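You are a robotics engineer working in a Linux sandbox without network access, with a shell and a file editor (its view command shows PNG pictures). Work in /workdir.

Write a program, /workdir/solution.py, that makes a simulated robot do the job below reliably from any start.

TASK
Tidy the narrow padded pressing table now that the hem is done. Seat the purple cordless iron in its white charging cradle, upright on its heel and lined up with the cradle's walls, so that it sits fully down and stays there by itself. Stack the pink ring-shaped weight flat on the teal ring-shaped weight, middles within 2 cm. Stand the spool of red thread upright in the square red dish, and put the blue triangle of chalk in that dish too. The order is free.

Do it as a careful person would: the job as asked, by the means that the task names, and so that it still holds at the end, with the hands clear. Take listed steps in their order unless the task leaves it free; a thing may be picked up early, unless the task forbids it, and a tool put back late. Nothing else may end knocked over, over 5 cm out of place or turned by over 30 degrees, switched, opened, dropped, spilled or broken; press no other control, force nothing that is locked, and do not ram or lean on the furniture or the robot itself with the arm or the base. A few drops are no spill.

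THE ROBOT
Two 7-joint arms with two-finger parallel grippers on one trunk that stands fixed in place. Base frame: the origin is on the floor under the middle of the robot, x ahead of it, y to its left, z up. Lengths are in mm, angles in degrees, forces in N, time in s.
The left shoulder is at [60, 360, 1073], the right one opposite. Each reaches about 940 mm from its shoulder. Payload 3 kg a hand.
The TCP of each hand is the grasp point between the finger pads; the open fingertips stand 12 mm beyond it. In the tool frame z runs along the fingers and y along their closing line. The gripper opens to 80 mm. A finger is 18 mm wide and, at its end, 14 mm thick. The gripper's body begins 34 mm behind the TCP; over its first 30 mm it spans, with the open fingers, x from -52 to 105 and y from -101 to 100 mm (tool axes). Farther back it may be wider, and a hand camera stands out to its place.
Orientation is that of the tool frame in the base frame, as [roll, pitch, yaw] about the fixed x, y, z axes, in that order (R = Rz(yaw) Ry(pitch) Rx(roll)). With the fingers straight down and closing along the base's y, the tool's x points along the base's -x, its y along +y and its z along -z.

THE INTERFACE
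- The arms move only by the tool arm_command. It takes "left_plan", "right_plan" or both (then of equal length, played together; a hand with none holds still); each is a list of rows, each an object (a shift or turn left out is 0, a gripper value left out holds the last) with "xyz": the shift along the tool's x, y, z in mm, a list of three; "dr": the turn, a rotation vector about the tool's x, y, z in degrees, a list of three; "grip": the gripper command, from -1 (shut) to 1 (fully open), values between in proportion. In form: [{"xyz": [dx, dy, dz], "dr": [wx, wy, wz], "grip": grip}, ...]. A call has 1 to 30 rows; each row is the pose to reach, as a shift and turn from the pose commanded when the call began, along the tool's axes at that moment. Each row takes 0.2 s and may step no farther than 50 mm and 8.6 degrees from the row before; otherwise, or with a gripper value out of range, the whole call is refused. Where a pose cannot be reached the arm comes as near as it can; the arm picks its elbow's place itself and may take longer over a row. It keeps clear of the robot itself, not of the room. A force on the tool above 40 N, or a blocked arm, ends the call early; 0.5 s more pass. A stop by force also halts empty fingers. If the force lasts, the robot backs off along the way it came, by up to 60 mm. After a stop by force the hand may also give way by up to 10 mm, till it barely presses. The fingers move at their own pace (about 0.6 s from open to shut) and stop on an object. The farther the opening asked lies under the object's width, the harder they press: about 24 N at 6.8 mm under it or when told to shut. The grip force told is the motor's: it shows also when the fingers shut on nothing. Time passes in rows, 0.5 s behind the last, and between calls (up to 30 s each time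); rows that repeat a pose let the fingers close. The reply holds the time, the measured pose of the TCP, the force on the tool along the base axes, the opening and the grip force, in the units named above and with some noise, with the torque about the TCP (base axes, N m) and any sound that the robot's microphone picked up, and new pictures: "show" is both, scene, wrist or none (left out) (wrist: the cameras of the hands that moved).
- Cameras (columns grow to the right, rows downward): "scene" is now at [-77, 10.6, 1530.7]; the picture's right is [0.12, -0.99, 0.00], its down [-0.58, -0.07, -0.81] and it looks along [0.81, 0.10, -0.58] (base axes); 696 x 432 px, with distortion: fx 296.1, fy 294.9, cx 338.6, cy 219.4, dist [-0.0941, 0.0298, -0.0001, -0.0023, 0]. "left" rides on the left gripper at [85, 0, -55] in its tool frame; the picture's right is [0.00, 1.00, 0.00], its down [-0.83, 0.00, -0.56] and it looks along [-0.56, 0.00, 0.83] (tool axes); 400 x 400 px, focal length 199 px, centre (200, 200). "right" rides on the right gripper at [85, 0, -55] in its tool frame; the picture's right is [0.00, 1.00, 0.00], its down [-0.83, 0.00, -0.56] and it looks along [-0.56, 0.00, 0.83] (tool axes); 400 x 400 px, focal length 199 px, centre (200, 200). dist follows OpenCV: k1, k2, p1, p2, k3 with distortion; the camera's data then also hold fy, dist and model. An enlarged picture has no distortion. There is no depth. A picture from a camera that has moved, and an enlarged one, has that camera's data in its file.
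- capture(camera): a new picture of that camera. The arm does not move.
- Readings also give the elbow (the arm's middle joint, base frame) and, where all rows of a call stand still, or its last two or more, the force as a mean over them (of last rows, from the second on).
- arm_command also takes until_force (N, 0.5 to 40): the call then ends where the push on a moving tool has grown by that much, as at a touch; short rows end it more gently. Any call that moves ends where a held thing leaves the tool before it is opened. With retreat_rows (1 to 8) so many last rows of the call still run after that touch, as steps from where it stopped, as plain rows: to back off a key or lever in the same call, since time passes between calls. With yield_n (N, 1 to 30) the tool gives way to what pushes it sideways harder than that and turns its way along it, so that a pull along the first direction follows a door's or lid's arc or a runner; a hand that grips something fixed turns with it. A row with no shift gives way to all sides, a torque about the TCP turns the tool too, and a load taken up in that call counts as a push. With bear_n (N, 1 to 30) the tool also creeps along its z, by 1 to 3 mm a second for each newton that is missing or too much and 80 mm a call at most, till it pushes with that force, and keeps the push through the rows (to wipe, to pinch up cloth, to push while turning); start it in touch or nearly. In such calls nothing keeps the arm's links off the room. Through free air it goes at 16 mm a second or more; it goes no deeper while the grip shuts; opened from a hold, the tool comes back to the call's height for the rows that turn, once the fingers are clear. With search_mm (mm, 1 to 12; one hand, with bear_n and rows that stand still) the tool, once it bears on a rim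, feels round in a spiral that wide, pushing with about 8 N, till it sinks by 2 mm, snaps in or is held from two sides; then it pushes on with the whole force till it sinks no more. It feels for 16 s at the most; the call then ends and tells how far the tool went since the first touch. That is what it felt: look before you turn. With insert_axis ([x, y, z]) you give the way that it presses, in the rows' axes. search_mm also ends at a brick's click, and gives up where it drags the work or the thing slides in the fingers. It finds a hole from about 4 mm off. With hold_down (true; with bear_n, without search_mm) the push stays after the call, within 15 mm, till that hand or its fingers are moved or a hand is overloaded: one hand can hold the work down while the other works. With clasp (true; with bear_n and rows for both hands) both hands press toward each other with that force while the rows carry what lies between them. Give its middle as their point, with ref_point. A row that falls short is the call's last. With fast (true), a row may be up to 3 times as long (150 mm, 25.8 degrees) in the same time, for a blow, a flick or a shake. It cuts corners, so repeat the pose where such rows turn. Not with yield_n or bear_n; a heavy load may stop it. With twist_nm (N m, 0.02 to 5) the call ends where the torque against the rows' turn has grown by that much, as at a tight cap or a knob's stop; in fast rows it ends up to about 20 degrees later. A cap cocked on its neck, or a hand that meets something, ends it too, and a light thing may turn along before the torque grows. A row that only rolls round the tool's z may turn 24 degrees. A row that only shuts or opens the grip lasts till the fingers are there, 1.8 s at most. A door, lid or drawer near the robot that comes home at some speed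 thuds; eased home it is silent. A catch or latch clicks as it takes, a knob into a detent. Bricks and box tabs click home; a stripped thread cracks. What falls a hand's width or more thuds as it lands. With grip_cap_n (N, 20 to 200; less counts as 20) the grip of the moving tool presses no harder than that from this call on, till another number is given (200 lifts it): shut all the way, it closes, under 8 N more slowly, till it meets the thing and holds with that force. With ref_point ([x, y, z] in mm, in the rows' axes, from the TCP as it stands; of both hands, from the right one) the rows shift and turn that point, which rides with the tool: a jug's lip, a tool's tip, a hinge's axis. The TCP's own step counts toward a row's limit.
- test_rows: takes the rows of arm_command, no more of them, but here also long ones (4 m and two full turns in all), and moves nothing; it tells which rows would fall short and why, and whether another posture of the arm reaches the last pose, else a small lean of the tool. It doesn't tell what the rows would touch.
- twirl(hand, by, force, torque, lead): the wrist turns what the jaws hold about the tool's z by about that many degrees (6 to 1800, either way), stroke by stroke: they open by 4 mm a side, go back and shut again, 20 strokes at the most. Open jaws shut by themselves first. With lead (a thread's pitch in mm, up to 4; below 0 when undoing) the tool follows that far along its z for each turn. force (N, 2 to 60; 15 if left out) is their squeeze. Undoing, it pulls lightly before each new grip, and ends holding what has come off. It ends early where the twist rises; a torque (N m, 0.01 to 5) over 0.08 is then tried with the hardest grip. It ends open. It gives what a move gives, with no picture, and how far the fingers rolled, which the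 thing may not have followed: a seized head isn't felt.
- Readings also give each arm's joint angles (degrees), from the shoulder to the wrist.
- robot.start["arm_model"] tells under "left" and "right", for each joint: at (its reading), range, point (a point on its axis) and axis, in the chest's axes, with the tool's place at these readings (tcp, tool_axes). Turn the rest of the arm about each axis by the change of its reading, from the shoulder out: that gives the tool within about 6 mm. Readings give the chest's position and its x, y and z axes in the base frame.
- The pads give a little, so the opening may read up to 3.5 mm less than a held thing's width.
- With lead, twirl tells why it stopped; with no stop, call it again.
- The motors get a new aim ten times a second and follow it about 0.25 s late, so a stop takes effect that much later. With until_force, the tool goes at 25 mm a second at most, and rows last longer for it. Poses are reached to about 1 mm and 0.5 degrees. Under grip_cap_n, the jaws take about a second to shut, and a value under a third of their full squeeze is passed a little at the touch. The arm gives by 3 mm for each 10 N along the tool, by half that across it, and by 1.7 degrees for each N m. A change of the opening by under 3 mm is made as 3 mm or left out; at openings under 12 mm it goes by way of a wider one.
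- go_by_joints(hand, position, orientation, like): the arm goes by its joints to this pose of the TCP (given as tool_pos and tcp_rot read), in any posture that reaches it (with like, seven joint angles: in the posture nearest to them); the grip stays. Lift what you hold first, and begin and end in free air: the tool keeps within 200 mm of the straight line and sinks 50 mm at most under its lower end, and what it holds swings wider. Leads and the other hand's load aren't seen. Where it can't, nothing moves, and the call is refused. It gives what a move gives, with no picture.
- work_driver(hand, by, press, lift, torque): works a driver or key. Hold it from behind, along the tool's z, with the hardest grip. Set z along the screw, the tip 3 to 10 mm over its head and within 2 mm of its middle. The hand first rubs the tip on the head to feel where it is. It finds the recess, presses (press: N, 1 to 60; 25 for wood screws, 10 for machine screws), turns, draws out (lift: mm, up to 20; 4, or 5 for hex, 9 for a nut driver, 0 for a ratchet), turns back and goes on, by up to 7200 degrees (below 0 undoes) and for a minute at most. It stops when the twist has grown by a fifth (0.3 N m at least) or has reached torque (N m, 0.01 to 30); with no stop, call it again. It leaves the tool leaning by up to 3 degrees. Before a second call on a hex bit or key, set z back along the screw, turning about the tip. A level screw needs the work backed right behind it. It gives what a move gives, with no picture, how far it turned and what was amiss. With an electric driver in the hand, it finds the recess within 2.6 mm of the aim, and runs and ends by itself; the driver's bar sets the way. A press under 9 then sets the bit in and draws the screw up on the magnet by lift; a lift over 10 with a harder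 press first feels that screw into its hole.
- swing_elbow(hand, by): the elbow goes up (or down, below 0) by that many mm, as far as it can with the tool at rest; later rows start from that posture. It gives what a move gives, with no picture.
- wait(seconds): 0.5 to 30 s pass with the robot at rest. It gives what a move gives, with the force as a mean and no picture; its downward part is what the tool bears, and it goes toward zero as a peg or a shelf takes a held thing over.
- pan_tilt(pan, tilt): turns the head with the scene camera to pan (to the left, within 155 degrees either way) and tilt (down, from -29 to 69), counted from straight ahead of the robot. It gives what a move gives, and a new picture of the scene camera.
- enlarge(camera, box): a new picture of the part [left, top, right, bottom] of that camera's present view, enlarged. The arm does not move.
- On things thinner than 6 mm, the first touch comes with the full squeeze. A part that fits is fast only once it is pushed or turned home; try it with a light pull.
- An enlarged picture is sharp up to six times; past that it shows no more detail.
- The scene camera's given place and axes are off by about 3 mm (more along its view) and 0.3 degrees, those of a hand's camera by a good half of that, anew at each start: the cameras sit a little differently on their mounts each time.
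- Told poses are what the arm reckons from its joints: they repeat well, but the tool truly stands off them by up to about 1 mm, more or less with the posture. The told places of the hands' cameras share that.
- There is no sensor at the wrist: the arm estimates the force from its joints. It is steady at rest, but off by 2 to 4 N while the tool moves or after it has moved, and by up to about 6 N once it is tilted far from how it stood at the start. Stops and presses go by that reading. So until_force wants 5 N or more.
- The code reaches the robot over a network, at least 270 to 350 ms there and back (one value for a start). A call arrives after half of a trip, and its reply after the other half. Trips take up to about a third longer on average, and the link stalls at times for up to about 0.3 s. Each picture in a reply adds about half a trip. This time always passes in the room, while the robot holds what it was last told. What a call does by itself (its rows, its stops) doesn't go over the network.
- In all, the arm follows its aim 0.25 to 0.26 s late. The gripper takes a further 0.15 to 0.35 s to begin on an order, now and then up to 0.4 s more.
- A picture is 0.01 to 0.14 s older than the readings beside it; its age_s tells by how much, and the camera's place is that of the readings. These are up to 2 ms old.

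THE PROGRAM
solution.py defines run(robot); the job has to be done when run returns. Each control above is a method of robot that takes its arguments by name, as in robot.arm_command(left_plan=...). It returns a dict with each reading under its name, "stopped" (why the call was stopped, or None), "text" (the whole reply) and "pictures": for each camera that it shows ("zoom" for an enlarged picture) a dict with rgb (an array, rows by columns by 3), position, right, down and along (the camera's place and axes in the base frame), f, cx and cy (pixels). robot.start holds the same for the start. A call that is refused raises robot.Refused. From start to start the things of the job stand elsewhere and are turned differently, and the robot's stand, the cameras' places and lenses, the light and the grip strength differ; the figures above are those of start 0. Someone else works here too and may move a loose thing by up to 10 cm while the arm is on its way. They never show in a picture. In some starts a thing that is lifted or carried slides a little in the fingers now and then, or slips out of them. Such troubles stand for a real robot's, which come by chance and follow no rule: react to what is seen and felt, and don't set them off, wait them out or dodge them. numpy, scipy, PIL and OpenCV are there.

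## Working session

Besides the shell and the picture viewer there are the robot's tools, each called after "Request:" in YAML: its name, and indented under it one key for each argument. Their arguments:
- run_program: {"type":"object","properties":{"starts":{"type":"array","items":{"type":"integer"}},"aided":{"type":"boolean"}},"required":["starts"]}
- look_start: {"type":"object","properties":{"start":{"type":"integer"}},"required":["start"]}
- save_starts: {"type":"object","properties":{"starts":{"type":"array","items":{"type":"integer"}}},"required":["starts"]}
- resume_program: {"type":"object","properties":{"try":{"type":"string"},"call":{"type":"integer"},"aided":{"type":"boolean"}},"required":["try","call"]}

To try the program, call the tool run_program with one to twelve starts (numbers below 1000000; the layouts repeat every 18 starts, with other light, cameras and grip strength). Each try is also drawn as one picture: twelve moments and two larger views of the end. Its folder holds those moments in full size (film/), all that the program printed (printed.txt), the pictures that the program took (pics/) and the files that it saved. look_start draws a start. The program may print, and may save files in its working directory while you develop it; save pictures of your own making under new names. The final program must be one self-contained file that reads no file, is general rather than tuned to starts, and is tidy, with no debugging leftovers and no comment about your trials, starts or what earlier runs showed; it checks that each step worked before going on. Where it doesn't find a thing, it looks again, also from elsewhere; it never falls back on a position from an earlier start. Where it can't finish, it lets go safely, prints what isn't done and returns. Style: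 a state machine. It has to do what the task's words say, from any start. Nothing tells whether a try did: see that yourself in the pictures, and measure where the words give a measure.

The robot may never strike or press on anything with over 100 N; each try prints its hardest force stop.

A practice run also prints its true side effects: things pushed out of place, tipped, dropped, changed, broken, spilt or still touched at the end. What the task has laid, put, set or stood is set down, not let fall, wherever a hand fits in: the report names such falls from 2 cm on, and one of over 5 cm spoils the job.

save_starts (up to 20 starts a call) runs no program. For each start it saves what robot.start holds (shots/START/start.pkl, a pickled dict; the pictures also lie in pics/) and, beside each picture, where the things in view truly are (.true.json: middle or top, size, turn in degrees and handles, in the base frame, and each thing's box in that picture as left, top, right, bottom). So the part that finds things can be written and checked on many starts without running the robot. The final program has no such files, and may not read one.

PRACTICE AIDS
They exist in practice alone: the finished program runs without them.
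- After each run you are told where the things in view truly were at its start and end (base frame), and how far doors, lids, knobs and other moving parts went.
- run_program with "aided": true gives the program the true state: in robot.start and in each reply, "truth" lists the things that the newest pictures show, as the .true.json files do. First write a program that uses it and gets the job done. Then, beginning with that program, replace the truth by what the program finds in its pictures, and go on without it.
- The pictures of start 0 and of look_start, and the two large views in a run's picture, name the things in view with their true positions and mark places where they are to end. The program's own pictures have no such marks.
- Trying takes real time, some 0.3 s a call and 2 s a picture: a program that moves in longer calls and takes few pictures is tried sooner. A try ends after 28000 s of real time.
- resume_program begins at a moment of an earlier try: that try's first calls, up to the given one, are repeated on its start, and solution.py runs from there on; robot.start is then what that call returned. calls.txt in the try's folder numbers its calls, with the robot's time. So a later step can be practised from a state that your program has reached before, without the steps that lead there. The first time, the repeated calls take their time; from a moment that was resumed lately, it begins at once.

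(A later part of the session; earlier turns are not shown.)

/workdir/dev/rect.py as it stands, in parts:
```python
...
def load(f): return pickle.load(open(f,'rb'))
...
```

Request:
run_program:
  starts: [1,2]
  aided: true

```text
start 1: the program ran to its end; ended at 171 s after 99 calls; force stops 0; side effects: none; picture: runs/010_start1/film.png
truly, at the start (base frame, mm): cordless iron middle [592.0, -23.0, 1022.0], turned -86.0 degrees; iron charging base top [785.0, 94.0, 927.0], turned -86.0 degrees; pattern weight middle [484.0, 106.0, 904.0], turned 171.0 degrees; pattern weight middle [701.0, -34.0, 904.0], turned 93.0 degrees; thread spool middle [495.0, -23.0, 923.0], turned 137.0 degrees; red sorting dish middle [399.0, -25.0, 909.0], turned -164.0 degrees; tailors chalk middle [378.0, 121.0, 901.0], turned -4.0 degrees; cordless iron heat dial middle [593.0, -37.0, 982.0], turned to 0.0 degrees (shut 0.0, open 180.0); thimble middle [325.0, -77.0, 909.0], turned -86.0 degrees; iron charging base middle [785.0, 94.0, 919.0], turned -86.0 degrees
truly, at the end (base frame, mm): cordless iron middle [785.0, 90.0, 1052.0], turned -86.0 degrees; iron charging base top [785.0, 94.0, 927.0], turned -86.0 degrees; pattern weight middle [702.0, -33.0, 918.0], turned 173.0 degrees; pattern weight middle [701.0, -34.0, 904.0], turned 93.0 degrees; thread spool middle [412.0, -2.0, 927.0], turned 136.0 degrees; red sorting dish middle [400.0, -25.0, 909.0], turned -164.0 degrees; tailors chalk middle [386.0, -28.0, 905.0], turned 16.0 degrees; door magnet middle [837.0, -356.0, 1240.0], turned -86.0 degrees
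truly, parts that move: cordless iron heat dial turns from 0 (shut) to 180 (open) degrees: 0 at the start, 0 to 0 on the way, 0 at the end; left table leaf turns from 0 (shut) to 90 (open) degrees: -0 at the start, -0 to -0 on the way, -0 at the end; left locker left door turns from 0 (shut) to 100 (open) degrees: 0 at the start, 0 to 0 on the way, 0 at the end; right table leaf turns from 0 (shut) to 90 (open) degrees: -0 at the start, -0 to -0 on the way, -0 at the end
[0 0s] surv0
[29 45s] sigh4 appr8 reac11 grip18 carr20 lowe23 rele26 insp28 surv29
[52 86s] appr33 reac36 grip41 carr43 lowe46 rele49 insp51 surv52
[74 124s] appr55 reac58 grip63 carr65 lowe68 rele71 insp73 surv74
[96 164s] appr77 reac80 grip85 carr87 lowe90 rele93 insp95 surv96
All done.
calls 99 time 169.9 cpu 4

start 2: the program ran to its end; ended at 178 s after 99 calls; force stops 0; side effects: none; picture: runs/010_start2/film.png
truly, at the start (base frame, mm): cordless iron middle [566.0, -158.0, 1022.0], turned -95.0 degrees; iron charging base top [775.0, -73.0, 927.0], turned -95.0 degrees; pattern weight middle [609.0, -13.0, 904.0], turned 164.0 degrees; pattern weight middle [435.0, -81.0, 904.0], turned -99.0 degrees; thread spool middle [420.0, -15.0, 923.0], turned -100.0 degrees; red sorting dish middle [310.0, -90.0, 909.0], turned 75.0 degrees; tailors chalk middle [422.0, 47.0, 901.0], turned -104.0 degrees; cordless iron heat dial middle [565.0, -173.0, 982.0], turned to 0.0 degrees (shut 0.0, open 180.0); thimble middle [294.0, -171.0, 909.0], turned -95.0 degrees; iron charging base middle [775.0, -73.0, 919.0], turned -95.0 degrees
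truly, at the end (base frame, mm): cordless iron middle [775.0, -78.0, 1052.0], turned -95.0 degrees; iron charging base top [775.0, -73.0, 927.0], turned -95.0 degrees; pattern weight middle [435.0, -81.0, 918.0], turned 161.0 degrees; pattern weight middle [435.0, -81.0, 904.0], turned -99.0 degrees; thread spool middle [323.0, -112.0, 927.0], turned -105.0 degrees; red sorting dish middle [310.0, -90.0, 909.0], turned 75.0 degrees; tailors chalk middle [302.0, -80.0, 905.0], turned -75.0 degrees; thimble middle [294.0, -171.0, 909.0], turned -95.0 degrees
truly, parts that move: cordless iron heat dial turns from 0 (shut) to 180 (open) degrees: 0 at the start, 0 to 0 on the way, 0 at the end; left leaf's pull-out prop slides from 0 (shut) to 160 (open) mm: 0 at the start, 0 to 0 on the way, 0 at the end; treadle top right drawer slides from 0 (shut) to 240 (open) mm: 0 at the start, 0 to 0 on the way, 0 at the end; left table leaf turns from 0 (shut) to 90 (open) degrees: -0 at the start, -0 to -0 on the way, -0 at the end; right table leaf turns from 0 (shut) to 90 (open) degrees: -0 at the start, -0 to -0 on the way, -0 at the end
[0 0s] surv0
[29 47s] sigh4 appr8 reac11 grip18 carr20 lowe23 rele26 insp28 surv29
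[52 90s] appr33 reac36 grip41 carr43 lowe46 rele49 insp51 surv52
[74 131s] appr55 reac58 grip63 carr65 lowe68 rele71 insp73 surv74
[96 172s] appr77 reac80 grip85 carr87 lowe90 rele93 insp95 surv96
All done.
calls 99 time 177.3 cpu 4
```

Request:
run_program:
  starts: [3,5,9,10,11,12,13,14,15,16,17,18]
  aided: true

```text
start 3: the program ran to its end; ended at 287 s after 205 calls; force stops 0; side effects: table spool tipped; cordless iron on the floor; table spool on the floor; iron base was pushed out of place; picture: runs/011_start3/film.png
truly, at the start (base frame, mm): cordless iron middle [594.0, -89.0, 1022.0], turned -89.0 degrees; iron charging base top [791.0, 19.0, 927.0], turned -89.0 degrees; pattern weight middle [500.0, 85.0, 904.0], turned -25.0 degrees; pattern weight middle [614.0, 31.0, 904.0], turned -178.0 degrees; thread spool middle [433.0, -68.0, 923.0], turned 56.0 degrees; red sorting dish middle [325.0, -29.0, 909.0], turned 101.0 degrees; tailors chalk middle [346.0, 95.0, 901.0], turned -17.0 degrees; door magnet middle [826.0, -432.0, 1240.0], turned -89.0 degrees; cordless iron heat dial middle [594.0, -104.0, 982.0], turned to 0.0 degrees (shut 0.0, open 180.0); iron charging base middle [791.0, 19.0, 919.0], turned -89.0 degrees; thimble middle [325.0, -133.0, 909.0], turned -89.0 degrees; left locker left door middle [833.0, -454.0, 825.0], turned to 0.0 degrees (shut 0.0, open 100.0)
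truly, at the end (base frame, mm): cordless iron middle [542.0, -218.0, 896.0], turned 121.0 degrees; iron charging base top [958.0, 42.0, 927.0], turned -105.0 degrees; pattern weight middle [500.0, 85.0, 904.0], turned -25.0 degrees; pattern weight middle [614.0, 31.0, 904.0], turned -178.0 degrees; thread spool middle [359.0, 101.0, 919.0], turned -130.0 degrees; red sorting dish middle [325.0, -29.0, 909.0], turned 101.0 degrees; tailors chalk middle [341.0, 104.0, 901.0], turned -12.0 degrees; thimble middle [325.0, -133.0, 909.0], turned -89.0 degrees
truly, parts that move: cordless iron heat dial turns from 0 (shut) to 180 (open) degrees: 0 at the start, 0 to 0 on the way, 0 at the end; left locker left door turns from 0 (shut) to 100 (open) degrees: 0 at the start, 0 to 0 on the way, 0 at the end
7 insp109 surv110
  ## in hand iron [-20.2   2.3  -2.5] tilt 19 w 56.4 in carry
  ## moved cradle [791.0, 19.0, 919.0] -89.0 -> None -93.0 tilt None in carry
  ## in hand iron [-21.2   2.5  -2.1] tilt 19 w 56.4 in carry
  ## moved cradle [846.0, 35.0, 919.0] -93.0 -> None -99.0 tilt None in carry
  ## in hand iron [-20.4   2.3  -2.7] tilt 19 w 56.4 in carry
  ## moved cradle [902.0, 42.0, 919.0] -99.0 -> None -105.0 tilt None in carry
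carry: the right hand fell short: out of reach
  ## in hand iron [-20.5   3.1  -2.8] tilt 19 w 56.4 in carry
  ## in hand iron [-20.3   2.8  -2.9] tilt 19 w 56.4 in lower
  ## in hand iron [-20.6   2.4  -2.5] tilt 19 w 56.4 in carry
  ## in hand iron [-20.1   2.1  -1.9] tilt 19 w 56.4 in lower
  ## in hand iron [-19.6   2.6  -2.2] tilt 19 w 56.4 in carry
  ## in hand iron [-20.1   2.6  -2.1] tilt 19 w 56.4 in lower
  ## in hand iron [-20.8   2.7  -2.4] tilt 19 w 56.4 in carry
  ## in hand iron [-19.4   1.6  -0.7] tilt 15 w 55.6 in lower
  ## in hand iron [-19.2   2.1  -0.4] tilt 15 w 55.6 in carry
  ## in hand iron [-19.4   1.7  -0.4] tilt 15 w 55.6 in lower
  ## in hand iron [-18.9   1.8  -1.5] tilt 15 w 55.6 in carry
  ## in hand iron [-19.2   2.3  -0.4] tilt 15 w 55.6 in lower
  ## in hand iron [-19.7   2.1  -0.9] tilt 15 w 55.4 in carry
  ## in hand iron [-19.4   2.   -1.1] tilt 15 w 55.4 in lower
  ## in hand iron [-19.8   1.1  -0.9] tilt 15 w 55.4 in carry
  ## in hand iron [-19.3   1.4  -0.6] tilt 15 w 55.4 in lower
  ## in hand iron [-19.4   1.2  -0.3] tilt 15 w 55.4 in carry
  ## in hand iron [-19.    1.9  -0.7] tilt 15 w 55.4 in lower
  ## in hand iron [-19.2   1.7  -0.7] tilt 15 w 55.4 in carry
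  ## in hand iron [-19.1   2.   -0.7] tilt 15 w 55.4 in lower
  ## in hand iron [-19.4   1.6  -0.4] tilt 15 w 55.4 in carry
  ## in hand iron [-19.1   1.2  -0.7] tilt 15 w 55.4 in lower
lower: the iron does not go down in its place
  stop 202 recover stopped in row 10 (right hand): the force on the tool changed by as much as was asked; the commanded pose now lies on the row's line, as far along as the tool got
  stop 205 recover stopped in row 5 (right hand): the held thing left the tool; the commanded pose is now the measured one
recover: the right hand fell short: stopped in row 5 (right hand): the held thing left the tool; the commanded pose is now the measured one
Not done: seat the iron in its cradle; put the chalk in the dish; stand the spool in the dish; stack the pink ring on the teal ring
calls 205 time 287.1 cpu 6

start 5: the program ran to its end; ended at 179 s after 104 calls; force stops 0; side effects: none; picture: runs/011_start5/film.png
truly, at the start (base frame, mm): cordless iron middle [606.0, -5.0, 1022.0], turned -87.0 degrees; iron charging base top [799.0, 110.0, 927.0], turned -87.0 degrees; pattern weight middle [452.0, 153.0, 904.0], turned -160.0 degrees; pattern weight middle [665.0, 119.0, 904.0], turned 146.0 degrees; thread spool middle [503.0, -43.0, 923.0], turned 55.0 degrees; red sorting dish middle [408.0, 26.0, 909.0], turned 87.0 degrees; tailors chalk middle [346.0, 123.0, 901.0], turned -26.0 degrees; cordless iron heat dial middle [607.0, -20.0, 982.0], turned to 0.0 degrees (shut 0.0, open 180.0); thimble middle [339.0, -58.0, 909.0], turned -87.0 degrees; door magnet middle [850.0, -340.0, 1240.0], turned -87.0 degrees; left leaf's pull-out prop middle [671.0, 77.0, 834.0], slid to 0.0 (shut 0.0, open 160.0); iron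 charging base middle [799.0, 110.0, 919.0], turned -87.0 degrees
truly, at the end (base frame, mm): cordless iron middle [799.0, 105.0, 1052.0], turned -87.0 degrees; iron charging base top [799.0, 110.0, 927.0], turned -87.0 degrees; pattern weight middle [665.0, 120.0, 918.0], turned -174.0 degrees; pattern weight middle [665.0, 119.0, 904.0], turned 146.0 degrees; thread spool middle [427.0, 43.0, 927.0], turned 58.0 degrees; red sorting dish middle [408.0, 26.0, 909.0], turned 87.0 degrees; tailors chalk middle [394.0, 26.0, 905.0], turned -3.0 degrees; door magnet middle [850.0, -340.0, 1240.0], turned -87.0 degrees
truly, parts that move: cordless iron heat dial turns from 0 (shut) to 180 (open) degrees: 0 at the start, 0 to 0 on the way, 0 at the end; left leaf's pull-out prop slides from 0 (shut) to 160 (open) mm: 0 at the start, 0 to 0 on the way, 0 at the end; left table leaf turns from 0 (shut) to 90 (open) degrees: -0 at the start, -0 to -0 on the way, -0 at the end; treadle top right drawer slides from 0 (shut) to 240 (open) mm: 0 at the start, 0 to 0 on the way, 0 at the end; right table leaf turns from 0 (shut) to 90 (open) degrees: -0 at the start, -0 to -0 on the way, -0 at the end
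[0 0s] surv0
[29 47s] sigh4 appr8 reac11 grip18 carr20 lowe23 rele26 insp28 surv29
  ## moved chalk [346.0, 123.0, 901.0] -26.0 -> [377.0, 156.0, 901.0] -27.0 tilt 0 in reach
[58 98s] appr33 reac36 appr40 reac42 grip47 carr49 lowe52 rele55 insp57 surv58
[80 136s] appr61 reac64 grip69 carr71 lowe74 rele77 insp79 surv80
[101 173s] appr83 reac85 grip90 carr92 lowe95 rele98 insp100 surv101
All done.
calls 104 time 178.4 cpu 5

start 9: the program ran to its end; ended at 174 s after 99 calls; force stops 0; side effects: none; picture: runs/011_start9/film.png
truly, at the start (base frame, mm): cordless iron middle [605.0, -37.0, 1022.0], turned -86.0 degrees; iron charging base top [797.0, 81.0, 927.0], turned -86.0 degrees; pattern weight middle [484.0, 48.0, 904.0], turned 58.0 degrees; pattern weight middle [653.0, 75.0, 904.0], turned -101.0 degrees; thread spool middle [420.0, -88.0, 923.0], turned 169.0 degrees; red sorting dish middle [361.0, 7.0, 909.0], turned -86.0 degrees; tailors chalk middle [392.0, 138.0, 901.0], turned 97.0 degrees; cordless iron heat dial middle [606.0, -52.0, 982.0], turned to 0.0 degrees (shut 0.0, open 180.0); iron charging base middle [797.0, 81.0, 919.0], turned -86.0 degrees
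truly, at the end (base frame, mm): cordless iron middle [797.0, 76.0, 1052.0], turned -85.0 degrees; iron charging base top [797.0, 81.0, 927.0], turned -86.0 degrees; pattern weight middle [653.0, 75.0, 918.0], turned 79.0 degrees; pattern weight middle [653.0, 75.0, 904.0], turned -101.0 degrees; thread spool middle [376.0, 26.0, 927.0], turned 174.0 degrees; red sorting dish middle [361.0, 7.0, 909.0], turned -86.0 degrees; tailors chalk middle [344.0, 1.0, 905.0], turned 124.0 degrees; door magnet middle [855.0, -368.0, 1240.0], turned -86.0 degrees; thimble middle [339.0, -95.0, 909.0], turned -86.0 degrees
truly, parts that move: cordless iron heat dial turns from 0 (shut) to 180 (open) degrees: 0 at the start, 0 to 0 on the way, 0 at the end; left table leaf turns from 0 (shut) to 90 (open) degrees: -0 at the start, -0 to -0 on the way, -0 at the end; treadle top right drawer slides from 0 (shut) to 240 (open) mm: 0 at the start, 0 to 0 on the way, 0 at the end; right table leaf turns from 0 (shut) to 90 (open) degrees: -0 at the start, -0 to -0 on the way, -0 at the end
[0 0s] surv0
[29 48s] sigh4 appr8 reac11 grip18 carr20 lowe23 rele26 insp28 surv29
[52 90s] appr33 reac36 grip41 carr43 lowe46 rele49 insp51 surv52
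[74 129s] appr55 reac58 grip63 carr65 lowe68 rele71 insp73 surv74
[96 168s] appr77 reac80 grip85 carr87 lowe90 rele93 insp95 surv96
All done.
calls 99 time 173.4 cpu 4

start 10: the program ran to its end; ended at 170 s after 98 calls; force stops 0; side effects: none; picture: runs/011_start10/film.png
truly, at the start (base frame, mm): cordless iron middle [588.0, -18.0, 1022.0], turned -85.0 degrees; iron charging base top [779.0, 102.0, 927.0], turned -85.0 degrees; pattern weight middle [457.0, 115.0, 904.0], turned -85.0 degrees; pattern weight middle [548.0, 94.0, 904.0], turned 166.0 degrees; thread spool middle [462.0, 30.0, 923.0], turned -33.0 degrees; red sorting dish middle [344.0, 26.0, 909.0], turned -85.0 degrees; tailors chalk middle [354.0, 148.0, 901.0], turned 23.0 degrees; cordless iron heat dial middle [589.0, -32.0, 982.0], turned to 0.0 degrees (shut 0.0, open 180.0); door magnet middle [839.0, -347.0, 1240.0], turned -85.0 degrees; iron charging base middle [779.0, 102.0, 919.0], turned -85.0 degrees; thimble middle [322.0, -77.0, 909.0], turned -85.0 degrees
truly, at the end (base frame, mm): cordless iron middle [781.0, 96.0, 1052.0], turned -83.0 degrees; iron charging base top [779.0, 102.0, 927.0], turned -85.0 degrees; pattern weight middle [548.0, 94.0, 918.0], turned -85.0 degrees; pattern weight middle [548.0, 94.0, 904.0], turned 166.0 degrees; thread spool middle [360.0, 46.0, 927.0], turned -35.0 degrees; red sorting dish middle [344.0, 26.0, 909.0], turned -85.0 degrees; tailors chalk middle [331.0, 24.0, 905.0], turned 5.0 degrees; door magnet middle [839.0, -347.0, 1240.0], turned -85.0 degrees
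truly, parts that move: cordless iron heat dial turns from 0 (shut) to 180 (open) degrees: 0 at the start, 0 to 0 on the way, 0 at the end; left table leaf turns from 0 (shut) to 90 (open) degrees: -0 at the start, -0 to -0 on the way, -0 at the end; treadle top right drawer slides from 0 (shut) to 240 (open) mm: 0 at the start, 0 to 0 on the way, 0 at the end; right table leaf turns from 0 (shut) to 90 (open) degrees: -0 at the start, -0 to -0 on the way, -0 at the end
[0 0s] surv0
[29 47s] sigh4 appr8 reac11 grip18 carr20 lowe23 rele26 insp28 surv29
[52 89s] appr33 reac36 grip41 carr43 lowe46 rele49 insp51 surv52
[74 128s] appr55 reac58 grip63 carr65 lowe68 rele71 insp73 surv74
[95 163s] appr77 reac79 grip84 carr86 lowe89 rele92 insp94 surv95
All done.
calls 98 time 168.8 cpu 4

start 11: the program ran to its end; ended at 178 s after 106 calls; force stops 0; side effects: none; picture: runs/011_start11/film.png
truly, at the start (base frame, mm): cordless iron middle [545.0, -9.0, 1022.0], turned -83.0 degrees; iron charging base top [732.0, 117.0, 927.0], turned -83.0 degrees; pattern weight middle [436.0, 73.0, 904.0], turned -174.0 degrees; pattern weight middle [547.0, 162.0, 904.0], turned -55.0 degrees; thread spool middle [448.0, -51.0, 923.0], turned 160.0 degrees; red sorting dish middle [343.0, 41.0, 909.0], turned -173.0 degrees; tailors chalk middle [352.0, 149.0, 901.0], turned -19.0 degrees; cordless iron heat dial middle [547.0, -24.0, 982.0], turned to 0.0 degrees (shut 0.0, open 180.0); iron charging base middle [732.0, 117.0, 919.0], turned -83.0 degrees; thimble middle [281.0, -76.0, 909.0], turned -83.0 degrees
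truly, at the end (base frame, mm): cordless iron middle [734.0, 113.0, 1052.0], turned -83.0 degrees; iron charging base top [732.0, 117.0, 927.0], turned -83.0 degrees; pattern weight middle [551.0, 163.0, 918.0], turned 163.0 degrees; pattern weight middle [547.0, 162.0, 904.0], turned -55.0 degrees; thread spool middle [324.0, 56.0, 927.0], turned 158.0 degrees; red sorting dish middle [344.0, 41.0, 909.0], turned -173.0 degrees; tailors chalk middle [357.0, 43.0, 905.0], turned 7.0 degrees; door magnet middle [807.0, -330.0, 1240.0], turned -83.0 degrees
truly, parts that move: cordless iron heat dial turns from 0 (shut) to 180 (open) degrees: 0 at the start, 0 to 0 on the way, 0 at the end; left table leaf turns from 0 (shut) to 90 (open) degrees: -0 at the start, -0 to -0 on the way, -0 at the end; treadle top right drawer slides from 0 (shut) to 240 (open) mm: 0 at the start, 0 to 0 on the way, 0 at the end
[0 0s] surv0
[29 44s] sigh4 appr8 reac11 grip18 carr20 lowe23 rele26 insp28 surv29
  ## moved chalk [352.0, 149.0, 901.0] -19.0 -> [275.0, 119.0, 901.0] -21.0 tilt 0 in reach
[60 97s] appr33 reac36 appr40 reac42 grip47 carr49 carr52 lowe54 rele57 insp59 surv60
[82 136s] appr63 reac66 grip71 carr73 lowe76 rele79 insp81 surv82
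[103 172s] appr85 reac87 grip92 carr94 lowe97 rele100 insp102 surv103
All done.
calls 106 time 176.7 cpu 5

start 12: the program ran to its end; ended at 164 s after 98 calls; force stops 0; side effects: none; picture: runs/011_start12/film.png
truly, at the start (base frame, mm): cordless iron middle [550.0, -78.0, 1022.0], turned -94.0 degrees; iron charging base top [758.0, 10.0, 927.0], turned -94.0 degrees; pattern weight middle [429.0, 85.0, 904.0], turned -179.0 degrees; pattern weight middle [529.0, 33.0, 904.0], turned 19.0 degrees; thread spool middle [472.0, -44.0, 923.0], turned 73.0 degrees; red sorting dish middle [316.0, 3.0, 909.0], turned -94.0 degrees; tailors chalk middle [426.0, 7.0, 901.0], turned 84.0 degrees; door magnet middle [748.0, -442.0, 1240.0], turned -94.0 degrees; cordless iron heat dial middle [549.0, -93.0, 982.0], turned to 0.0 degrees (shut 0.0, open 180.0); iron charging base middle [758.0, 10.0, 919.0], turned -94.0 degrees; thimble middle [279.0, -95.0, 909.0], turned -94.0 degrees; left locker left door middle [752.0, -464.0, 825.0], turned to 0.0 degrees (shut 0.0, open 100.0)
truly, at the end (base frame, mm): cordless iron middle [758.0, 7.0, 1052.0], turned -94.0 degrees; iron charging base top [758.0, 10.0, 927.0], turned -94.0 degrees; pattern weight middle [530.0, 33.0, 918.0], turned 179.0 degrees; pattern weight middle [529.0, 33.0, 904.0], turned 19.0 degrees; thread spool middle [335.0, 20.0, 927.0], turned 74.0 degrees; red sorting dish middle [316.0, 3.0, 909.0], turned -94.0 degrees; tailors chalk middle [299.0, -1.0, 905.0], turned 116.0 degrees
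truly, parts that move: cordless iron heat dial turns from 0 (shut) to 180 (open) degrees: 0 at the start, 0 to 0 on the way, 0 at the end; left locker left door turns from 0 (shut) to 100 (open) degrees: 0 at the start, 0 to 0 on the way, 0 at the end; left table leaf turns from 0 (shut) to 90 (open) degrees: -0 at the start, -0 to -0 on the way, -0 at the end; treadle top right drawer slides from 0 (shut) to 240 (open) mm: 0 at the start, 0 to 0 on the way, 0 at the end; right table leaf turns from 0 (shut) to 90 (open) degrees: -0 at the start, -0 to -0 on the way, -0 at the end
[0 0s] surv0
[29 45s] sigh4 appr8 reac11 grip18 carr20 lowe23 rele26 insp28 surv29
[52 84s] appr33 reac36 grip41 carr43 lowe46 rele49 insp51 surv52
[74 122s] appr55 reac58 grip63 carr65 lowe68 rele71 insp73 surv74
[95 157s] appr77 reac79 grip84 carr86 lowe89 rele92 insp94 surv95
All done.
calls 98 time 162.7 cpu 5

start 13: the program ran to its end; ended at 165 s after 98 calls; force stops 0; side effects: none; picture: runs/011_start13/film.png
truly, at the start (base frame, mm): cordless iron middle [565.0, -133.0, 1022.0], turned -94.0 degrees; iron charging base top [772.0, -43.0, 927.0], turned -94.0 degrees; pattern weight middle [477.0, 28.0, 904.0], turned -87.0 degrees; pattern weight middle [612.0, 27.0, 904.0], turned 170.0 degrees; thread spool middle [464.0, -132.0, 923.0], turned -28.0 degrees; red sorting dish middle [330.0, -55.0, 909.0], turned -94.0 degrees; tailors chalk middle [489.0, -55.0, 901.0], turned -86.0 degrees; door magnet middle [766.0, -496.0, 1240.0], turned -94.0 degrees; cordless iron heat dial middle [564.0, -148.0, 982.0], turned to 0.0 degrees (shut 0.0, open 180.0); iron charging base middle [772.0, -43.0, 919.0], turned -94.0 degrees; thimble middle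 [294.0, -153.0, 909.0], turned -94.0 degrees
truly, at the end (base frame, mm): cordless iron middle [773.0, -46.0, 1052.0], turned -94.0 degrees; iron charging base top [772.0, -43.0, 927.0], turned -94.0 degrees; pattern weight middle [612.0, 27.0, 918.0], turned -90.0 degrees; pattern weight middle [612.0, 27.0, 904.0], turned 170.0 degrees; thread spool middle [314.0, -36.0, 927.0], turned -34.0 degrees; red sorting dish middle [330.0, -55.0, 909.0], turned -94.0 degrees; tailors chalk middle [344.0, -56.0, 905.0], turned -4.0 degrees; thimble middle [294.0, -153.0, 909.0], turned -94.0 degrees
truly, parts that move: cordless iron heat dial turns from 0 (shut) to 180 (open) degrees: 0 at the start, 0 to 0 on the way, 0 at the end; left table leaf turns from 0 (shut) to 90 (open) degrees: -0 at the start, -0 to -0 on the way, -0 at the end; right table leaf turns from 0 (shut) to 90 (open) degrees: -0 at the start, -0 to -0 on the way, -0 at the end; treadle top right drawer slides from 0 (shut) to 240 (open) mm: 0 at the start, 0 to 0 on the way, 0 at the end
[0 0s] surv0
[29 44s] sigh4 appr8 reac11 grip18 carr20 lowe23 rele26 insp28 surv29
  ## in hand chalk [-0.1 -0.2  2.5] tilt 0 w 37.0 in lower
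[52 86s] appr33 reac36 grip41 carr43 lowe46 rele49 insp51 surv52
[73 122s] appr55 reac57 grip62 carr64 lowe67 rele70 insp72 surv73
[95 158s] appr76 reac79 grip84 carr86 lowe89 rele92 insp94 surv95
All done.
calls 98 time 163.9 cpu 4

start 14: the program ran to its end; ended at 175 s after 99 calls; force stops 1, the hardest at 40 N; side effects: none; picture: runs/011_start14/film.png
truly, at the start (base frame, mm): cordless iron middle [571.0, -88.0, 1022.0], turned -93.0 degrees; iron charging base top [776.0, 4.0, 927.0], turned -93.0 degrees; pattern weight middle [495.0, 79.0, 904.0], turned -174.0 degrees; pattern weight middle [652.0, 84.0, 904.0], turned -36.0 degrees; thread spool middle [435.0, -64.0, 923.0], turned 53.0 degrees; red sorting dish middle [342.0, -17.0, 909.0], turned -155.0 degrees; tailors chalk middle [343.0, 88.0, 901.0], turned -93.0 degrees; cordless iron heat dial middle [570.0, -103.0, 982.0], turned to 0.0 degrees (shut 0.0, open 180.0); door magnet middle [775.0, -449.0, 1240.0], turned -93.0 degrees; iron charging base middle [776.0, 4.0, 919.0], turned -93.0 degrees
truly, at the end (base frame, mm): cordless iron middle [777.0, 1.0, 1052.0], turned -93.0 degrees; iron charging base top [776.0, 4.0, 927.0], turned -93.0 degrees; pattern weight middle [652.0, 84.0, 918.0], turned -176.0 degrees; pattern weight middle [652.0, 84.0, 904.0], turned -36.0 degrees; thread spool middle [370.0, -26.0, 927.0], turned 65.0 degrees; red sorting dish middle [342.0, -17.0, 909.0], turned -155.0 degrees; tailors chalk middle [333.0, -19.0, 905.0], turned -36.0 degrees; door magnet middle [775.0, -449.0, 1240.0], turned -93.0 degrees; thimble middle [299.0, -110.0, 909.0], turned -93.0 degrees
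truly, parts that move: cordless iron heat dial turns from 0 (shut) to 180 (open) degrees: 0 at the start, 0 to 0 on the way, 0 at the end; left table leaf turns from 0 (shut) to 90 (open) degrees: -0 at the start, -0 to -0 on the way, -0 at the end; treadle top right drawer slides from 0 (shut) to 240 (open) mm: 0 at the start, 0 to 0 on the way, 0 at the end
[0 0s] surv0
[29 48s] sigh4 appr8 reac11 grip18 carr20 lowe23 rele26 insp28 surv29
[52 90s] appr33 reac36 grip41 carr43 lowe46 rele49 insp51 surv52
[74 129s] appr55 reac58 grip63 carr65 lowe68 rele71 insp73 surv74
[96 168s] appr77 reac80 grip85 carr87 lowe90 rele93 insp95 surv96
All done.
calls 99 time 173.5 cpu 5

start 15: the program ran to its end; ended at 201 s after 113 calls; force stops 0; side effects: none; picture: runs/011_start15/film.png
truly, at the start (base frame, mm): cordless iron middle [672.0, -93.0, 1022.0], turned -91.0 degrees; iron charging base top [874.0, 8.0, 927.0], turned -91.0 degrees; pattern weight middle [590.0, 56.0, 904.0], turned 169.0 degrees; pattern weight middle [747.0, 59.0, 904.0], turned 116.0 degrees; thread spool middle [436.0, -128.0, 923.0], turned 88.0 degrees; red sorting dish middle [433.0, -26.0, 909.0], turned -91.0 degrees; tailors chalk middle [465.0, 99.0, 901.0], turned 92.0 degrees; thimble middle [402.0, -126.0, 909.0], turned -91.0 degrees; cordless iron heat dial middle [672.0, -107.0, 982.0], turned to 0.0 degrees (shut 0.0, open 180.0)
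truly, at the end (base frame, mm): cordless iron middle [869.0, 2.0, 1052.0], turned -90.0 degrees; iron charging base top [874.0, 7.0, 927.0], turned -91.0 degrees; pattern weight middle [748.0, 59.0, 918.0], turned 164.0 degrees; pattern weight middle [747.0, 59.0, 904.0], turned 116.0 degrees; thread spool middle [451.0, -44.0, 927.0], turned 89.0 degrees; red sorting dish middle [433.0, -26.0, 909.0], turned -91.0 degrees; tailors chalk middle [428.0, -8.0, 905.0], turned 29.0 degrees; thimble middle [402.0, -126.0, 909.0], turned -91.0 degrees
truly, parts that move: cordless iron heat dial turns from 0 (shut) to 180 (open) degrees: 0 at the start, 0 to 0 on the way, 0 at the end; left table leaf turns from 0 (shut) to 90 (open) degrees: -0 at the start, -0 to -0 on the way, -0 at the end; treadle top right drawer slides from 0 (shut) to 240 (open) mm: 0 at the start, 0 to 0 on the way, 0 at the end; right table leaf turns from 0 (shut) to 90 (open) degrees: -0 at the start, -0 to -0 on the way, -0 at the end
[0 0s] surv0
  ## in hand iron [-0.9  0.5  0.3] tilt 4 w 54.0 in carry
  ## in hand iron [-1.1  0.3 -0.7] tilt 4 w 54.0 in lower
[29 47s] sigh4 appr8 reac11 grip18 carr20 lowe23 rele26 insp28 surv29
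[52 90s] appr33 reac36 grip41 carr43 lowe46 rele49 insp51 surv52
[73 126s] appr55 reac57 grip62 carr64 lowe67 rele70 insp72 surv73
  stop 87 carry stopped in row 3 (left hand): the held thing left the tool; the commanded pose is now the measured one
carry: the pink ring is not in the fingers (opening 36 mm)
[90 161s] appr76 reac79 grip84 carr86 reco87 surv90
[110 194s] appr92 reac94 grip99 carr101 lowe104 rele107 insp109 surv110
All done.
calls 113 time 200.2 cpu 5

start 16: the program ran to its end; ended at 132 s after 92 calls; force stops 0; side effects: iron base was pushed out of place; cordless iron is still touched; picture: runs/011_start16/film.png
truly, at the start (base frame, mm): cordless iron middle [570.0, -3.0, 1022.0], turned -86.0 degrees; iron charging base top [762.0, 114.0, 927.0], turned -86.0 degrees; pattern weight middle [468.0, 132.0, 904.0], turned -14.0 degrees; pattern weight middle [580.0, 117.0, 904.0], turned -21.0 degrees; thread spool middle [483.0, 11.0, 923.0], turned -86.0 degrees; red sorting dish middle [326.0, 43.0, 909.0], turned -86.0 degrees; tailors chalk middle [316.0, 125.0, 901.0], turned -14.0 degrees; cordless iron heat dial middle [571.0, -18.0, 982.0], turned to 0.0 degrees (shut 0.0, open 180.0); door magnet middle [818.0, -335.0, 1240.0], turned -86.0 degrees; thimble middle [303.0, -59.0, 909.0], turned -86.0 degrees; iron charging base middle [762.0, 114.0, 919.0], turned -86.0 degrees
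truly, at the end (base frame, mm): cordless iron middle [454.0, -14.0, 1139.0], turned -80.0 degrees; iron charging base top [909.0, 148.0, 927.0], turned -99.0 degrees; pattern weight middle [468.0, 132.0, 904.0], turned -14.0 degrees; pattern weight middle [580.0, 117.0, 904.0], turned -21.0 degrees; thread spool middle [381.0, -11.0, 923.0], turned -78.0 degrees; red sorting dish middle [326.0, 43.0, 909.0], turned -86.0 degrees; tailors chalk middle [316.0, 125.0, 901.0], turned -14.0 degrees; cordless iron heat dial middle [449.0, -37.0, 1103.0], turned to 0.0 degrees (shut 0.0, open 180.0); thimble middle [303.0, -59.0, 909.0], turned -86.0 degrees
truly, parts that move: cordless iron heat dial turns from 0 (shut) to 180 (open) degrees: 0 at the start, 0 to 0 on the way, 0 at the end
and iron [-21.3   1.7  -1.5] tilt 17 w 55.8 in carry
  ## moved cradle [762.0, 114.0, 919.0] -86.0 -> None -91.0 tilt None in carry
  ## in hand iron [-21.4   0.9  -2. ] tilt 16 w 55.8 in carry
  ## moved cradle [821.0, 135.0, 919.0] -91.0 -> None -98.0 tilt None in carry
carry: the right hand fell short: out of reach
  ## in hand iron [-21.8   1.6  -2.8] tilt 17 w 55.8 in carry
  ## moved cradle [883.0, 147.0, 919.0] -98.0 -> None -99.0 tilt None in carry
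  ## moved spool [483.0, 11.0, 923.0] -86.0 -> [477.0, 10.0, 923.0] -85.0 tilt 0 in carry
  ## in hand iron [-21.6   1.6  -1.4] tilt 17 w 55.8 in lower
  ## in hand iron [-21.6   2.2  -1.9] tilt 17 w 55.8 in carry
  ## in hand iron [-21.8   1.9  -2.4] tilt 17 w 55.8 in lower
  ## in hand iron [-21.    1.3  -2.1] tilt 17 w 55.8 in carry
  ## in hand iron [-21.5   2.2  -1.5] tilt 17 w 55.8 in lower
  ## in hand iron [-20.9   2.2  -2.1] tilt 17 w 55.8 in carry
  ## in hand iron [-21.7   1.8  -2.3] tilt 17 w 55.8 in lower
  ## in hand iron [-21.7   1.9  -2. ] tilt 17 w 55.8 in carry
  ## in hand iron [-21.5   1.9  -1.9] tilt 17 w 55.8 in lower
  ## in hand iron [-21.5   1.5  -1.7] tilt 17 w 55.8 in carry
  ## in hand iron [-21.9   2.2  -2.5] tilt 17 w 55.8 in lower
  ## in hand iron [-21.2   1.4  -1.8] tilt 17 w 55.8 in carry
  ## in hand iron [-21.5   2.2  -1.2] tilt 17 w 55.8 in lower
  ## in hand iron [-21.1   1.6  -2. ] tilt 17 w 55.8 in carry
  ## in hand iron [-21.4   2.1  -1.8] tilt 17 w 55.8 in lower
  ## in hand iron [-20.9   2.3  -1.7] tilt 17 w 55.8 in carry
  ## in hand iron [-21.7   1.8  -1.4] tilt 17 w 55.8 in lower
  ## in hand iron [-21.6   1.9  -1.8] tilt 17 w 55.8 in carry
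  ## in hand iron [-21.5   1.3  -1.3] tilt 17 w 55.8 in lower
  ## in hand iron [-20.2   0.4  -0.4] tilt 14 w 54.2 in carry
  ## in hand iron [-19.8   0.5  -0.4] tilt 14 w 54.2 in lower
lower: the iron does not go down in its place
  stop 89 recover stopped in row 10 (right hand): the force on the tool changed by as much as was asked; the commanded pose now lies on the row's line, as far along as the tool got
  stop 92 recover stopped in row 4 (right hand): the held thing left the tool; the commanded pose is now the measured one
recover: the right hand fell short: stopped in row 4 (right hand): the held thing left the tool; the commanded pose is now the measured one
Not done: seat the iron in its cradle; put the chalk in the dish; stand the spool in the dish; stack the pink ring on the teal ring
calls 92 time 131.8 cpu 3

start 17: the program ran to its end; ended at 164 s after 98 calls; force stops 0; side effects: none; picture: runs/011_start17/film.png
truly, at the start (base frame, mm): cordless iron middle [621.0, -80.0, 1022.0], turned -87.0 degrees; iron charging base top [816.0, 33.0, 927.0], turned -87.0 degrees; pattern weight middle [565.0, 53.0, 904.0], turned 72.0 degrees; pattern weight middle [677.0, 69.0, 904.0], turned -98.0 degrees; thread spool middle [537.0, -60.0, 923.0], turned -9.0 degrees; red sorting dish middle [378.0, -29.0, 909.0], turned -87.0 degrees; tailors chalk middle [341.0, 94.0, 901.0], turned -69.0 degrees; cordless iron heat dial middle [622.0, -95.0, 982.0], turned to 0.0 degrees (shut 0.0, open 180.0); door magnet middle [862.0, -417.0, 1240.0], turned -87.0 degrees; thimble middle [353.0, -130.0, 909.0], turned -87.0 degrees; iron charging base middle [816.0, 33.0, 919.0], turned -87.0 degrees
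truly, at the end (base frame, mm): cordless iron middle [817.0, 28.0, 1052.0], turned -87.0 degrees; iron charging base top [816.0, 33.0, 927.0], turned -87.0 degrees; pattern weight middle [678.0, 70.0, 918.0], turned 70.0 degrees; pattern weight middle [677.0, 69.0, 904.0], turned -98.0 degrees; thread spool middle [354.0, -49.0, 927.0], turned 2.0 degrees; red sorting dish middle [379.0, -29.0, 909.0], turned -87.0 degrees; tailors chalk middle [395.0, -24.0, 905.0], turned -58.0 degrees; thimble middle [353.0, -130.0, 909.0], turned -87.0 degrees; door magnet middle [862.0, -417.0, 1240.0], turned -87.0 degrees
truly, parts that move: cordless iron heat dial turns from 0 (shut) to 180 (open) degrees: 0 at the start, 0 to 0 on the way, 0 at the end; left table leaf turns from 0 (shut) to 90 (open) degrees: -0 at the start, -0 to -0 on the way, -0 at the end; treadle top right drawer slides from 0 (shut) to 240 (open) mm: 0 at the start, 0 to 0 on the way, 0 at the end; right table leaf turns from 0 (shut) to 90 (open) degrees: -0 at the start, -0 to -0 on the way, -0 at the end
[0 0s] surv0
[29 46s] sigh4 appr8 reac11 grip18 carr20 lowe23 rele26 insp28 surv29
[52 85s] appr33 reac36 grip41 carr43 lowe46 rele49 insp51 surv52
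[74 123s] appr55 reac58 grip63 carr65 lowe68 rele71 insp73 surv74
[95 157s] appr77 reac79 grip84 carr86 lowe89 rele92 insp94 surv95
All done.
calls 98 time 163.2 cpu 5

start 18: the program ran to its end; ended at 182 s after 104 calls; force stops 0; side effects: none; picture: runs/011_start18/film.png
truly, at the start (base frame, mm): cordless iron middle [677.0, -66.0, 1022.0], turned -91.0 degrees; iron charging base top [879.0, 32.0, 927.0], turned -91.0 degrees; pattern weight middle [561.0, 80.0, 904.0], turned -91.0 degrees; pattern weight middle [712.0, 105.0, 904.0], turned 83.0 degrees; thread spool middle [599.0, -84.0, 923.0], turned 6.0 degrees; red sorting dish middle [434.0, 25.0, 909.0], turned 125.0 degrees; tailors chalk middle [547.0, -8.0, 901.0], turned -161.0 degrees; cordless iron heat dial middle [677.0, -81.0, 982.0], turned to 0.0 degrees (shut 0.0, open 180.0); thimble middle [406.0, -96.0, 909.0], turned -91.0 degrees; door magnet middle [892.0, -420.0, 1240.0], turned -91.0 degrees
truly, at the end (base frame, mm): cordless iron middle [879.0, 27.0, 1052.0], turned -92.0 degrees; iron charging base top [879.0, 32.0, 927.0], turned -91.0 degrees; pattern weight middle [712.0, 105.0, 918.0], turned -85.0 degrees; pattern weight middle [712.0, 105.0, 904.0], turned 83.0 degrees; thread spool middle [437.0, 50.0, 927.0], turned 13.0 degrees; red sorting dish middle [434.0, 25.0, 909.0], turned 125.0 degrees; tailors chalk middle [440.0, 8.0, 905.0], turned -175.0 degrees; thimble middle [406.0, -96.0, 909.0], turned -91.0 degrees
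truly, parts that move: cordless iron heat dial turns from 0 (shut) to 180 (open) degrees: 0 at the start, 0 to 0 on the way, 0 at the end; right table leaf turns from 0 (shut) to 90 (open) degrees: -0 at the start, -0 to -0 on the way, -0 at the end; left locker left door turns from 0 (shut) to 100 (open) degrees: 0 at the start, 0 to 0 on the way, 0 at the end; left table leaf turns from 0 (shut) to 90 (open) degrees: -0 at the start, -0 to -0 on the way, -0 at the end; treadle top right drawer slides from 0 (shut) to 240 (open) mm: 0 at the start, 0 to 0 on the way, 0 at the end
[0 0s] surv0
[29 46s] sigh4 appr8 reac11 grip18 carr20 lowe23 rele26 insp28 surv29
[52 88s] appr33 reac36 grip41 carr43 lowe46 rele49 insp51 surv52
  ## moved spool [599.0, -84.0, 923.0] 6.0 -> [695.0, -71.0, 923.0] 11.0 tilt 0 in reach
[80 138s] appr55 reac58 appr62 reac64 grip69 carr71 lowe74 rele77 insp79 surv80
[101 175s] appr83 reac85 grip90 carr92 lowe95 rele98 insp100 surv101
All done.
calls 104 time 180.9 cpu 5
```

```bash
cd /workdir; head -30 runs/011_start3/printed.txt; echo; head -12 runs/011_start16/printed.txt; cat > /tmp/t4.py <<'E'
import json,sys,numpy as np
for r,a,b in (('011_start16',16,34),('011_start3',16,40),('011_start15',16,30),('011_start15',83,92)):
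    L=json.load(open(f'runs/{r}/log.json'))
    print(r)
    for e in L:
        if a<=e['call']<=b and 'thing' in e:
            t=e['raw'][e['thing']]; print(e['call'],e['t'],e['state'],e['cam'],np.round(np.array(e['tool'])[:3,3]),e['width'],t['centre'],t['yaw'],t['tilt'],t['foot_top_z'],e['thing'] in e['inview'])
E
python3 /tmp/t4.py; sed -n 14,30p runs/011_start16/calls.txt; ls runs/011_start16/pics/*.png | head -24 | xargs -n1 basename | tr '\n' ' '
```

```text
[0 0s] surv0
  ## in hand iron [-1.2  0.   0.6] tilt 4 w 54.1 in carry
  ## in hand iron [-1.7  0.6 -0.4] tilt 4 w 54.1 in lower
  ## in hand iron [-1.5  0.6 -0.1] tilt 4 w 54.1 in carry
  ## in hand iron [-1.7  0.2 -0.3] tilt 4 w 54.1 in lower
  ## in hand iron [-2.2  0.6 -0.3] tilt 4 w 54.1 in carry
  ## in hand iron [-1.5  0.2 -0.1] tilt 5 w 54.1 in lower
  ## in hand iron [-1.9  0.7  0.5] tilt 5 w 54.1 in carry
  ## in hand iron [-1.4 -0.   0.1] tilt 5 w 54.1 in lower
  ## in hand iron [-1.4  0.4 -0.1] tilt 5 w 54.1 in carry
  ## in hand iron [-2.4  0.2 -0.2] tilt 5 w 54.1 in lower
  ## in hand iron [-1.7  0.8  0.3] tilt 5 w 54.1 in carry
  ## in hand iron [-2.4  0.4 -0.1] tilt 5 w 54.1 in lower
  ## in hand iron [-1.9  0.3  0.6] tilt 5 w 54.1 in carry
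  ## in hand iron [-2.   0.1  0.3] tilt 5 w 54.1 in lower
  ## in hand iron [-1.6  0.3  0.6] tilt 5 w 54.1 in carry
  ## in hand iron [-2.3  0.7 -0.3] tilt 5 w 54.1 in lower
  ## in hand iron [-2.5 -0.2 -0.3] tilt 5 w 54.1 in carry
  ## in hand iron [-2.2  0.4  0.6] tilt 5 w 54.1 in lower
  ## in hand iron [-2.   0.1  0.7] tilt 5 w 54.1 in carry
  ## in hand iron [-2.  -0.1 -0.1] tilt 5 w 54.1 in lower
  ## in hand iron [-1.6 -0.1 -0. ] tilt 5 w 54.1 in carry
  ## in hand iron [-2.3  0.1 -0. ] tilt 6 w 54.1 in lower
lower: the iron does not go down in its place
  ## in hand iron [-1.7 -0.2  0.3] tilt 5 w 54.1 in carry
  ## in hand iron [-2.2  0.4  0.1] tilt 6 w 54.1 in lower
  ## in hand iron [-2.4  0.7  0.4] tilt 6 w 54.1 in carry
  ## in hand iron [-2.  -0.3  0.2] tilt 5 w 54.1 in lower
  ## in hand iron [-2.3  0.6 -0.7] tilt 5 w 54.1 in carry
  ## in hand iron [-2.1 -0.3  0.2] tilt 6 w 54.1 in lower

[0 0s] surv0
  ## in hand iron [-21.3   1.7  -1.5] tilt 17 w 55.8 in carry
  ## moved cradle [762.0, 114.0, 919.0] -86.0 -> None -91.0 tilt None in carry
  ## in hand iron [-21.4   0.9  -2. ] tilt 16 w 55.8 in carry
  ## moved cradle [821.0, 135.0, 919.0] -91.0 -> None -98.0 tilt None in carry
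carry: the right hand fell short: out of reach
  ## in hand iron [-21.8   1.6  -2.8] tilt 17 w 55.8 in carry
  ## moved cradle [883.0, 147.0, 919.0] -98.0 -> None -99.0 tilt None in carry
  ## moved spool [483.0, 11.0, 923.0] -86.0 -> [477.0, 10.0, 923.0] -85.0 tilt 0 in carry
  ## in hand iron [-21.6   1.6  -1.4] tilt 17 w 55.8 in lower
  ## in hand iron [-21.6   2.2  -1.9] tilt 17 w 55.8 in carry
  ## in hand iron [-21.8   1.9  -2.4] tilt 17 w 55.8 in lower
011_start16
16 24.4 reach right [ 531.   16. 1028.] 62.0 [570.0, -3.0, 1022.0] -86.0 0 [897.0, 1147.0] True
18 26.9 reach right [ 553.   18. 1025.] 62.0 [570.0, -3.0, 1022.0] -86.0 0 [897.0, 1147.0] True
20 29.8 grip right [ 552.   18. 1025.] 53.9 [570.0, -3.0, 1022.0] -86.0 0 [897.0, 1147.0] True
23 36.5 carry right [ 745.  132. 1080.] 55.8 [758.0, 109.0, 1056.0] -85.0 17 [919.0, 1192.0] True
25 39.0 carry right [ 805.  154. 1080.] 55.8 [816.0, 131.0, 1056.0] -90.0 16 [920.0, 1193.0] True
29 47.2 carry right [ 552.   19. 1084.] 55.8 [564.0, -4.0, 1060.0] -85.0 17 [924.0, 1197.0] True
32 51.5 lower right [ 552.   18. 1056.] 55.8 [565.0, -5.0, 1031.0] -84.0 17 [895.0, 1168.0] True
011_start3
16 25.7 reach right [ 556.  -67. 1028.] 62.1 [594.0, -89.0, 1022.0] -89.0 0 [897.0, 1147.0] True
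18 28.2 reach right [ 577.  -67. 1025.] 61.9 [594.0, -89.0, 1022.0] -88.0 0 [897.0, 1147.0] True
20 30.6 grip right [ 578.  -67. 1024.] 54.1 [594.0, -89.0, 1022.0] -88.0 0 [897.0, 1147.0] True
23 37.0 carry right [ 774.   39. 1080.] 54.1 [791.0, 17.0, 1076.0] -89.0 4 [948.0, 1204.0] True
26 40.6 lower right [ 775.   37. 1067.] 54.1 [791.0, 15.0, 1063.0] -89.0 4 [935.0, 1191.0] True
30 44.5 carry right [ 775.   37. 1085.] 54.1 [791.0, 15.0, 1081.0] -89.0 4 [953.0, 1209.0] True
33 48.4 lower right [ 775.   38. 1067.] 54.1 [791.0, 16.0, 1063.0] -89.0 4 [935.0, 1191.0] True
36 51.3 carry right [ 775.   38. 1085.] 54.1 [791.0, 16.0, 1080.0] -89.0 4 [952.0, 1209.0] True
39 55.2 lower right [ 775.   38. 1067.] 54.1 [791.0, 16.0, 1063.0] -89.0 5 [934.0, 1191.0] True
011_start15
16 26.0 reach right [ 635.  -71. 1028.] 61.9 [672.0, -93.0, 1022.0] -91.0 0 [897.0, 1147.0] True
18 28.8 reach right [ 655.  -70. 1026.] 61.9 [673.0, -93.0, 1022.0] -90.0 0 [897.0, 1147.0] True
20 31.2 grip right [ 656.  -70. 1026.] 54.0 [673.0, -93.0, 1022.0] -91.0 0 [897.0, 1147.0] True
23 37.5 carry right [ 858.   27. 1081.] 54.0 [876.0, 4.0, 1076.0] -91.0 4 [948.0, 1203.0] True
26 41.8 lower right [ 858.   27. 1059.] 54.0 [875.0, 4.0, 1054.0] -91.0 4 [927.0, 1182.0] True
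29 46.8 inspect right [ 750.   29. 1074.] 61.9 [869.0, 2.0, 1052.0] -90.0 0 [927.0, 1177.0] True
011_start15
84 148.4 reach left [590.  56. 912.] 80.2 [590.0, 56.0, 904.0] 169.0 0 [897.0, 911.0] True
86 150.9 grip left [590.  56. 912.] 63.1 [590.0, 56.0, 904.0] 169.0 0 [897.0, 911.0] True
91 162.7 survey scene [ 430.  360. 1250.] 80.2 [589.0, 54.0, 904.0] 168.0 0 [897.0, 911.0] True
92 162.7 survey zoom [ 430.  360. 1250.] 80.2 [589.0, 54.0, 904.0] 168.0 0 [897.0, 911.0] True
14 21.9 s capture
15 24.4 s arm_command
16 24.7 s capture
17 26.9 s arm_command
18 27.3 s capture
19 29.8 s arm_command
20 30.1 s capture
21 32.6 s arm_command
22 36.5 s arm_command
23 36.9 s capture
24 39.0 s arm_command
25 39.4 s capture
26 41.1 s arm_command
27 42.3 s arm_command
28 47.2 s arm_command
29 47.5 s capture
30 48.8 s arm_command
000_left.png 000_right.png 000_scene.png 003_scene.png 004_zoom.png 008_right.png 009_zoom.png 012_right.png 016_right.png 019_right.png 021_right.png 024_right.png 028_right.png 030_right.png 035_right.png 039_right.png 043_right.png 047_right.png 049_right.png 053_right.png 055_right.png 059_right.png 061_right.png 065_right.png 
```

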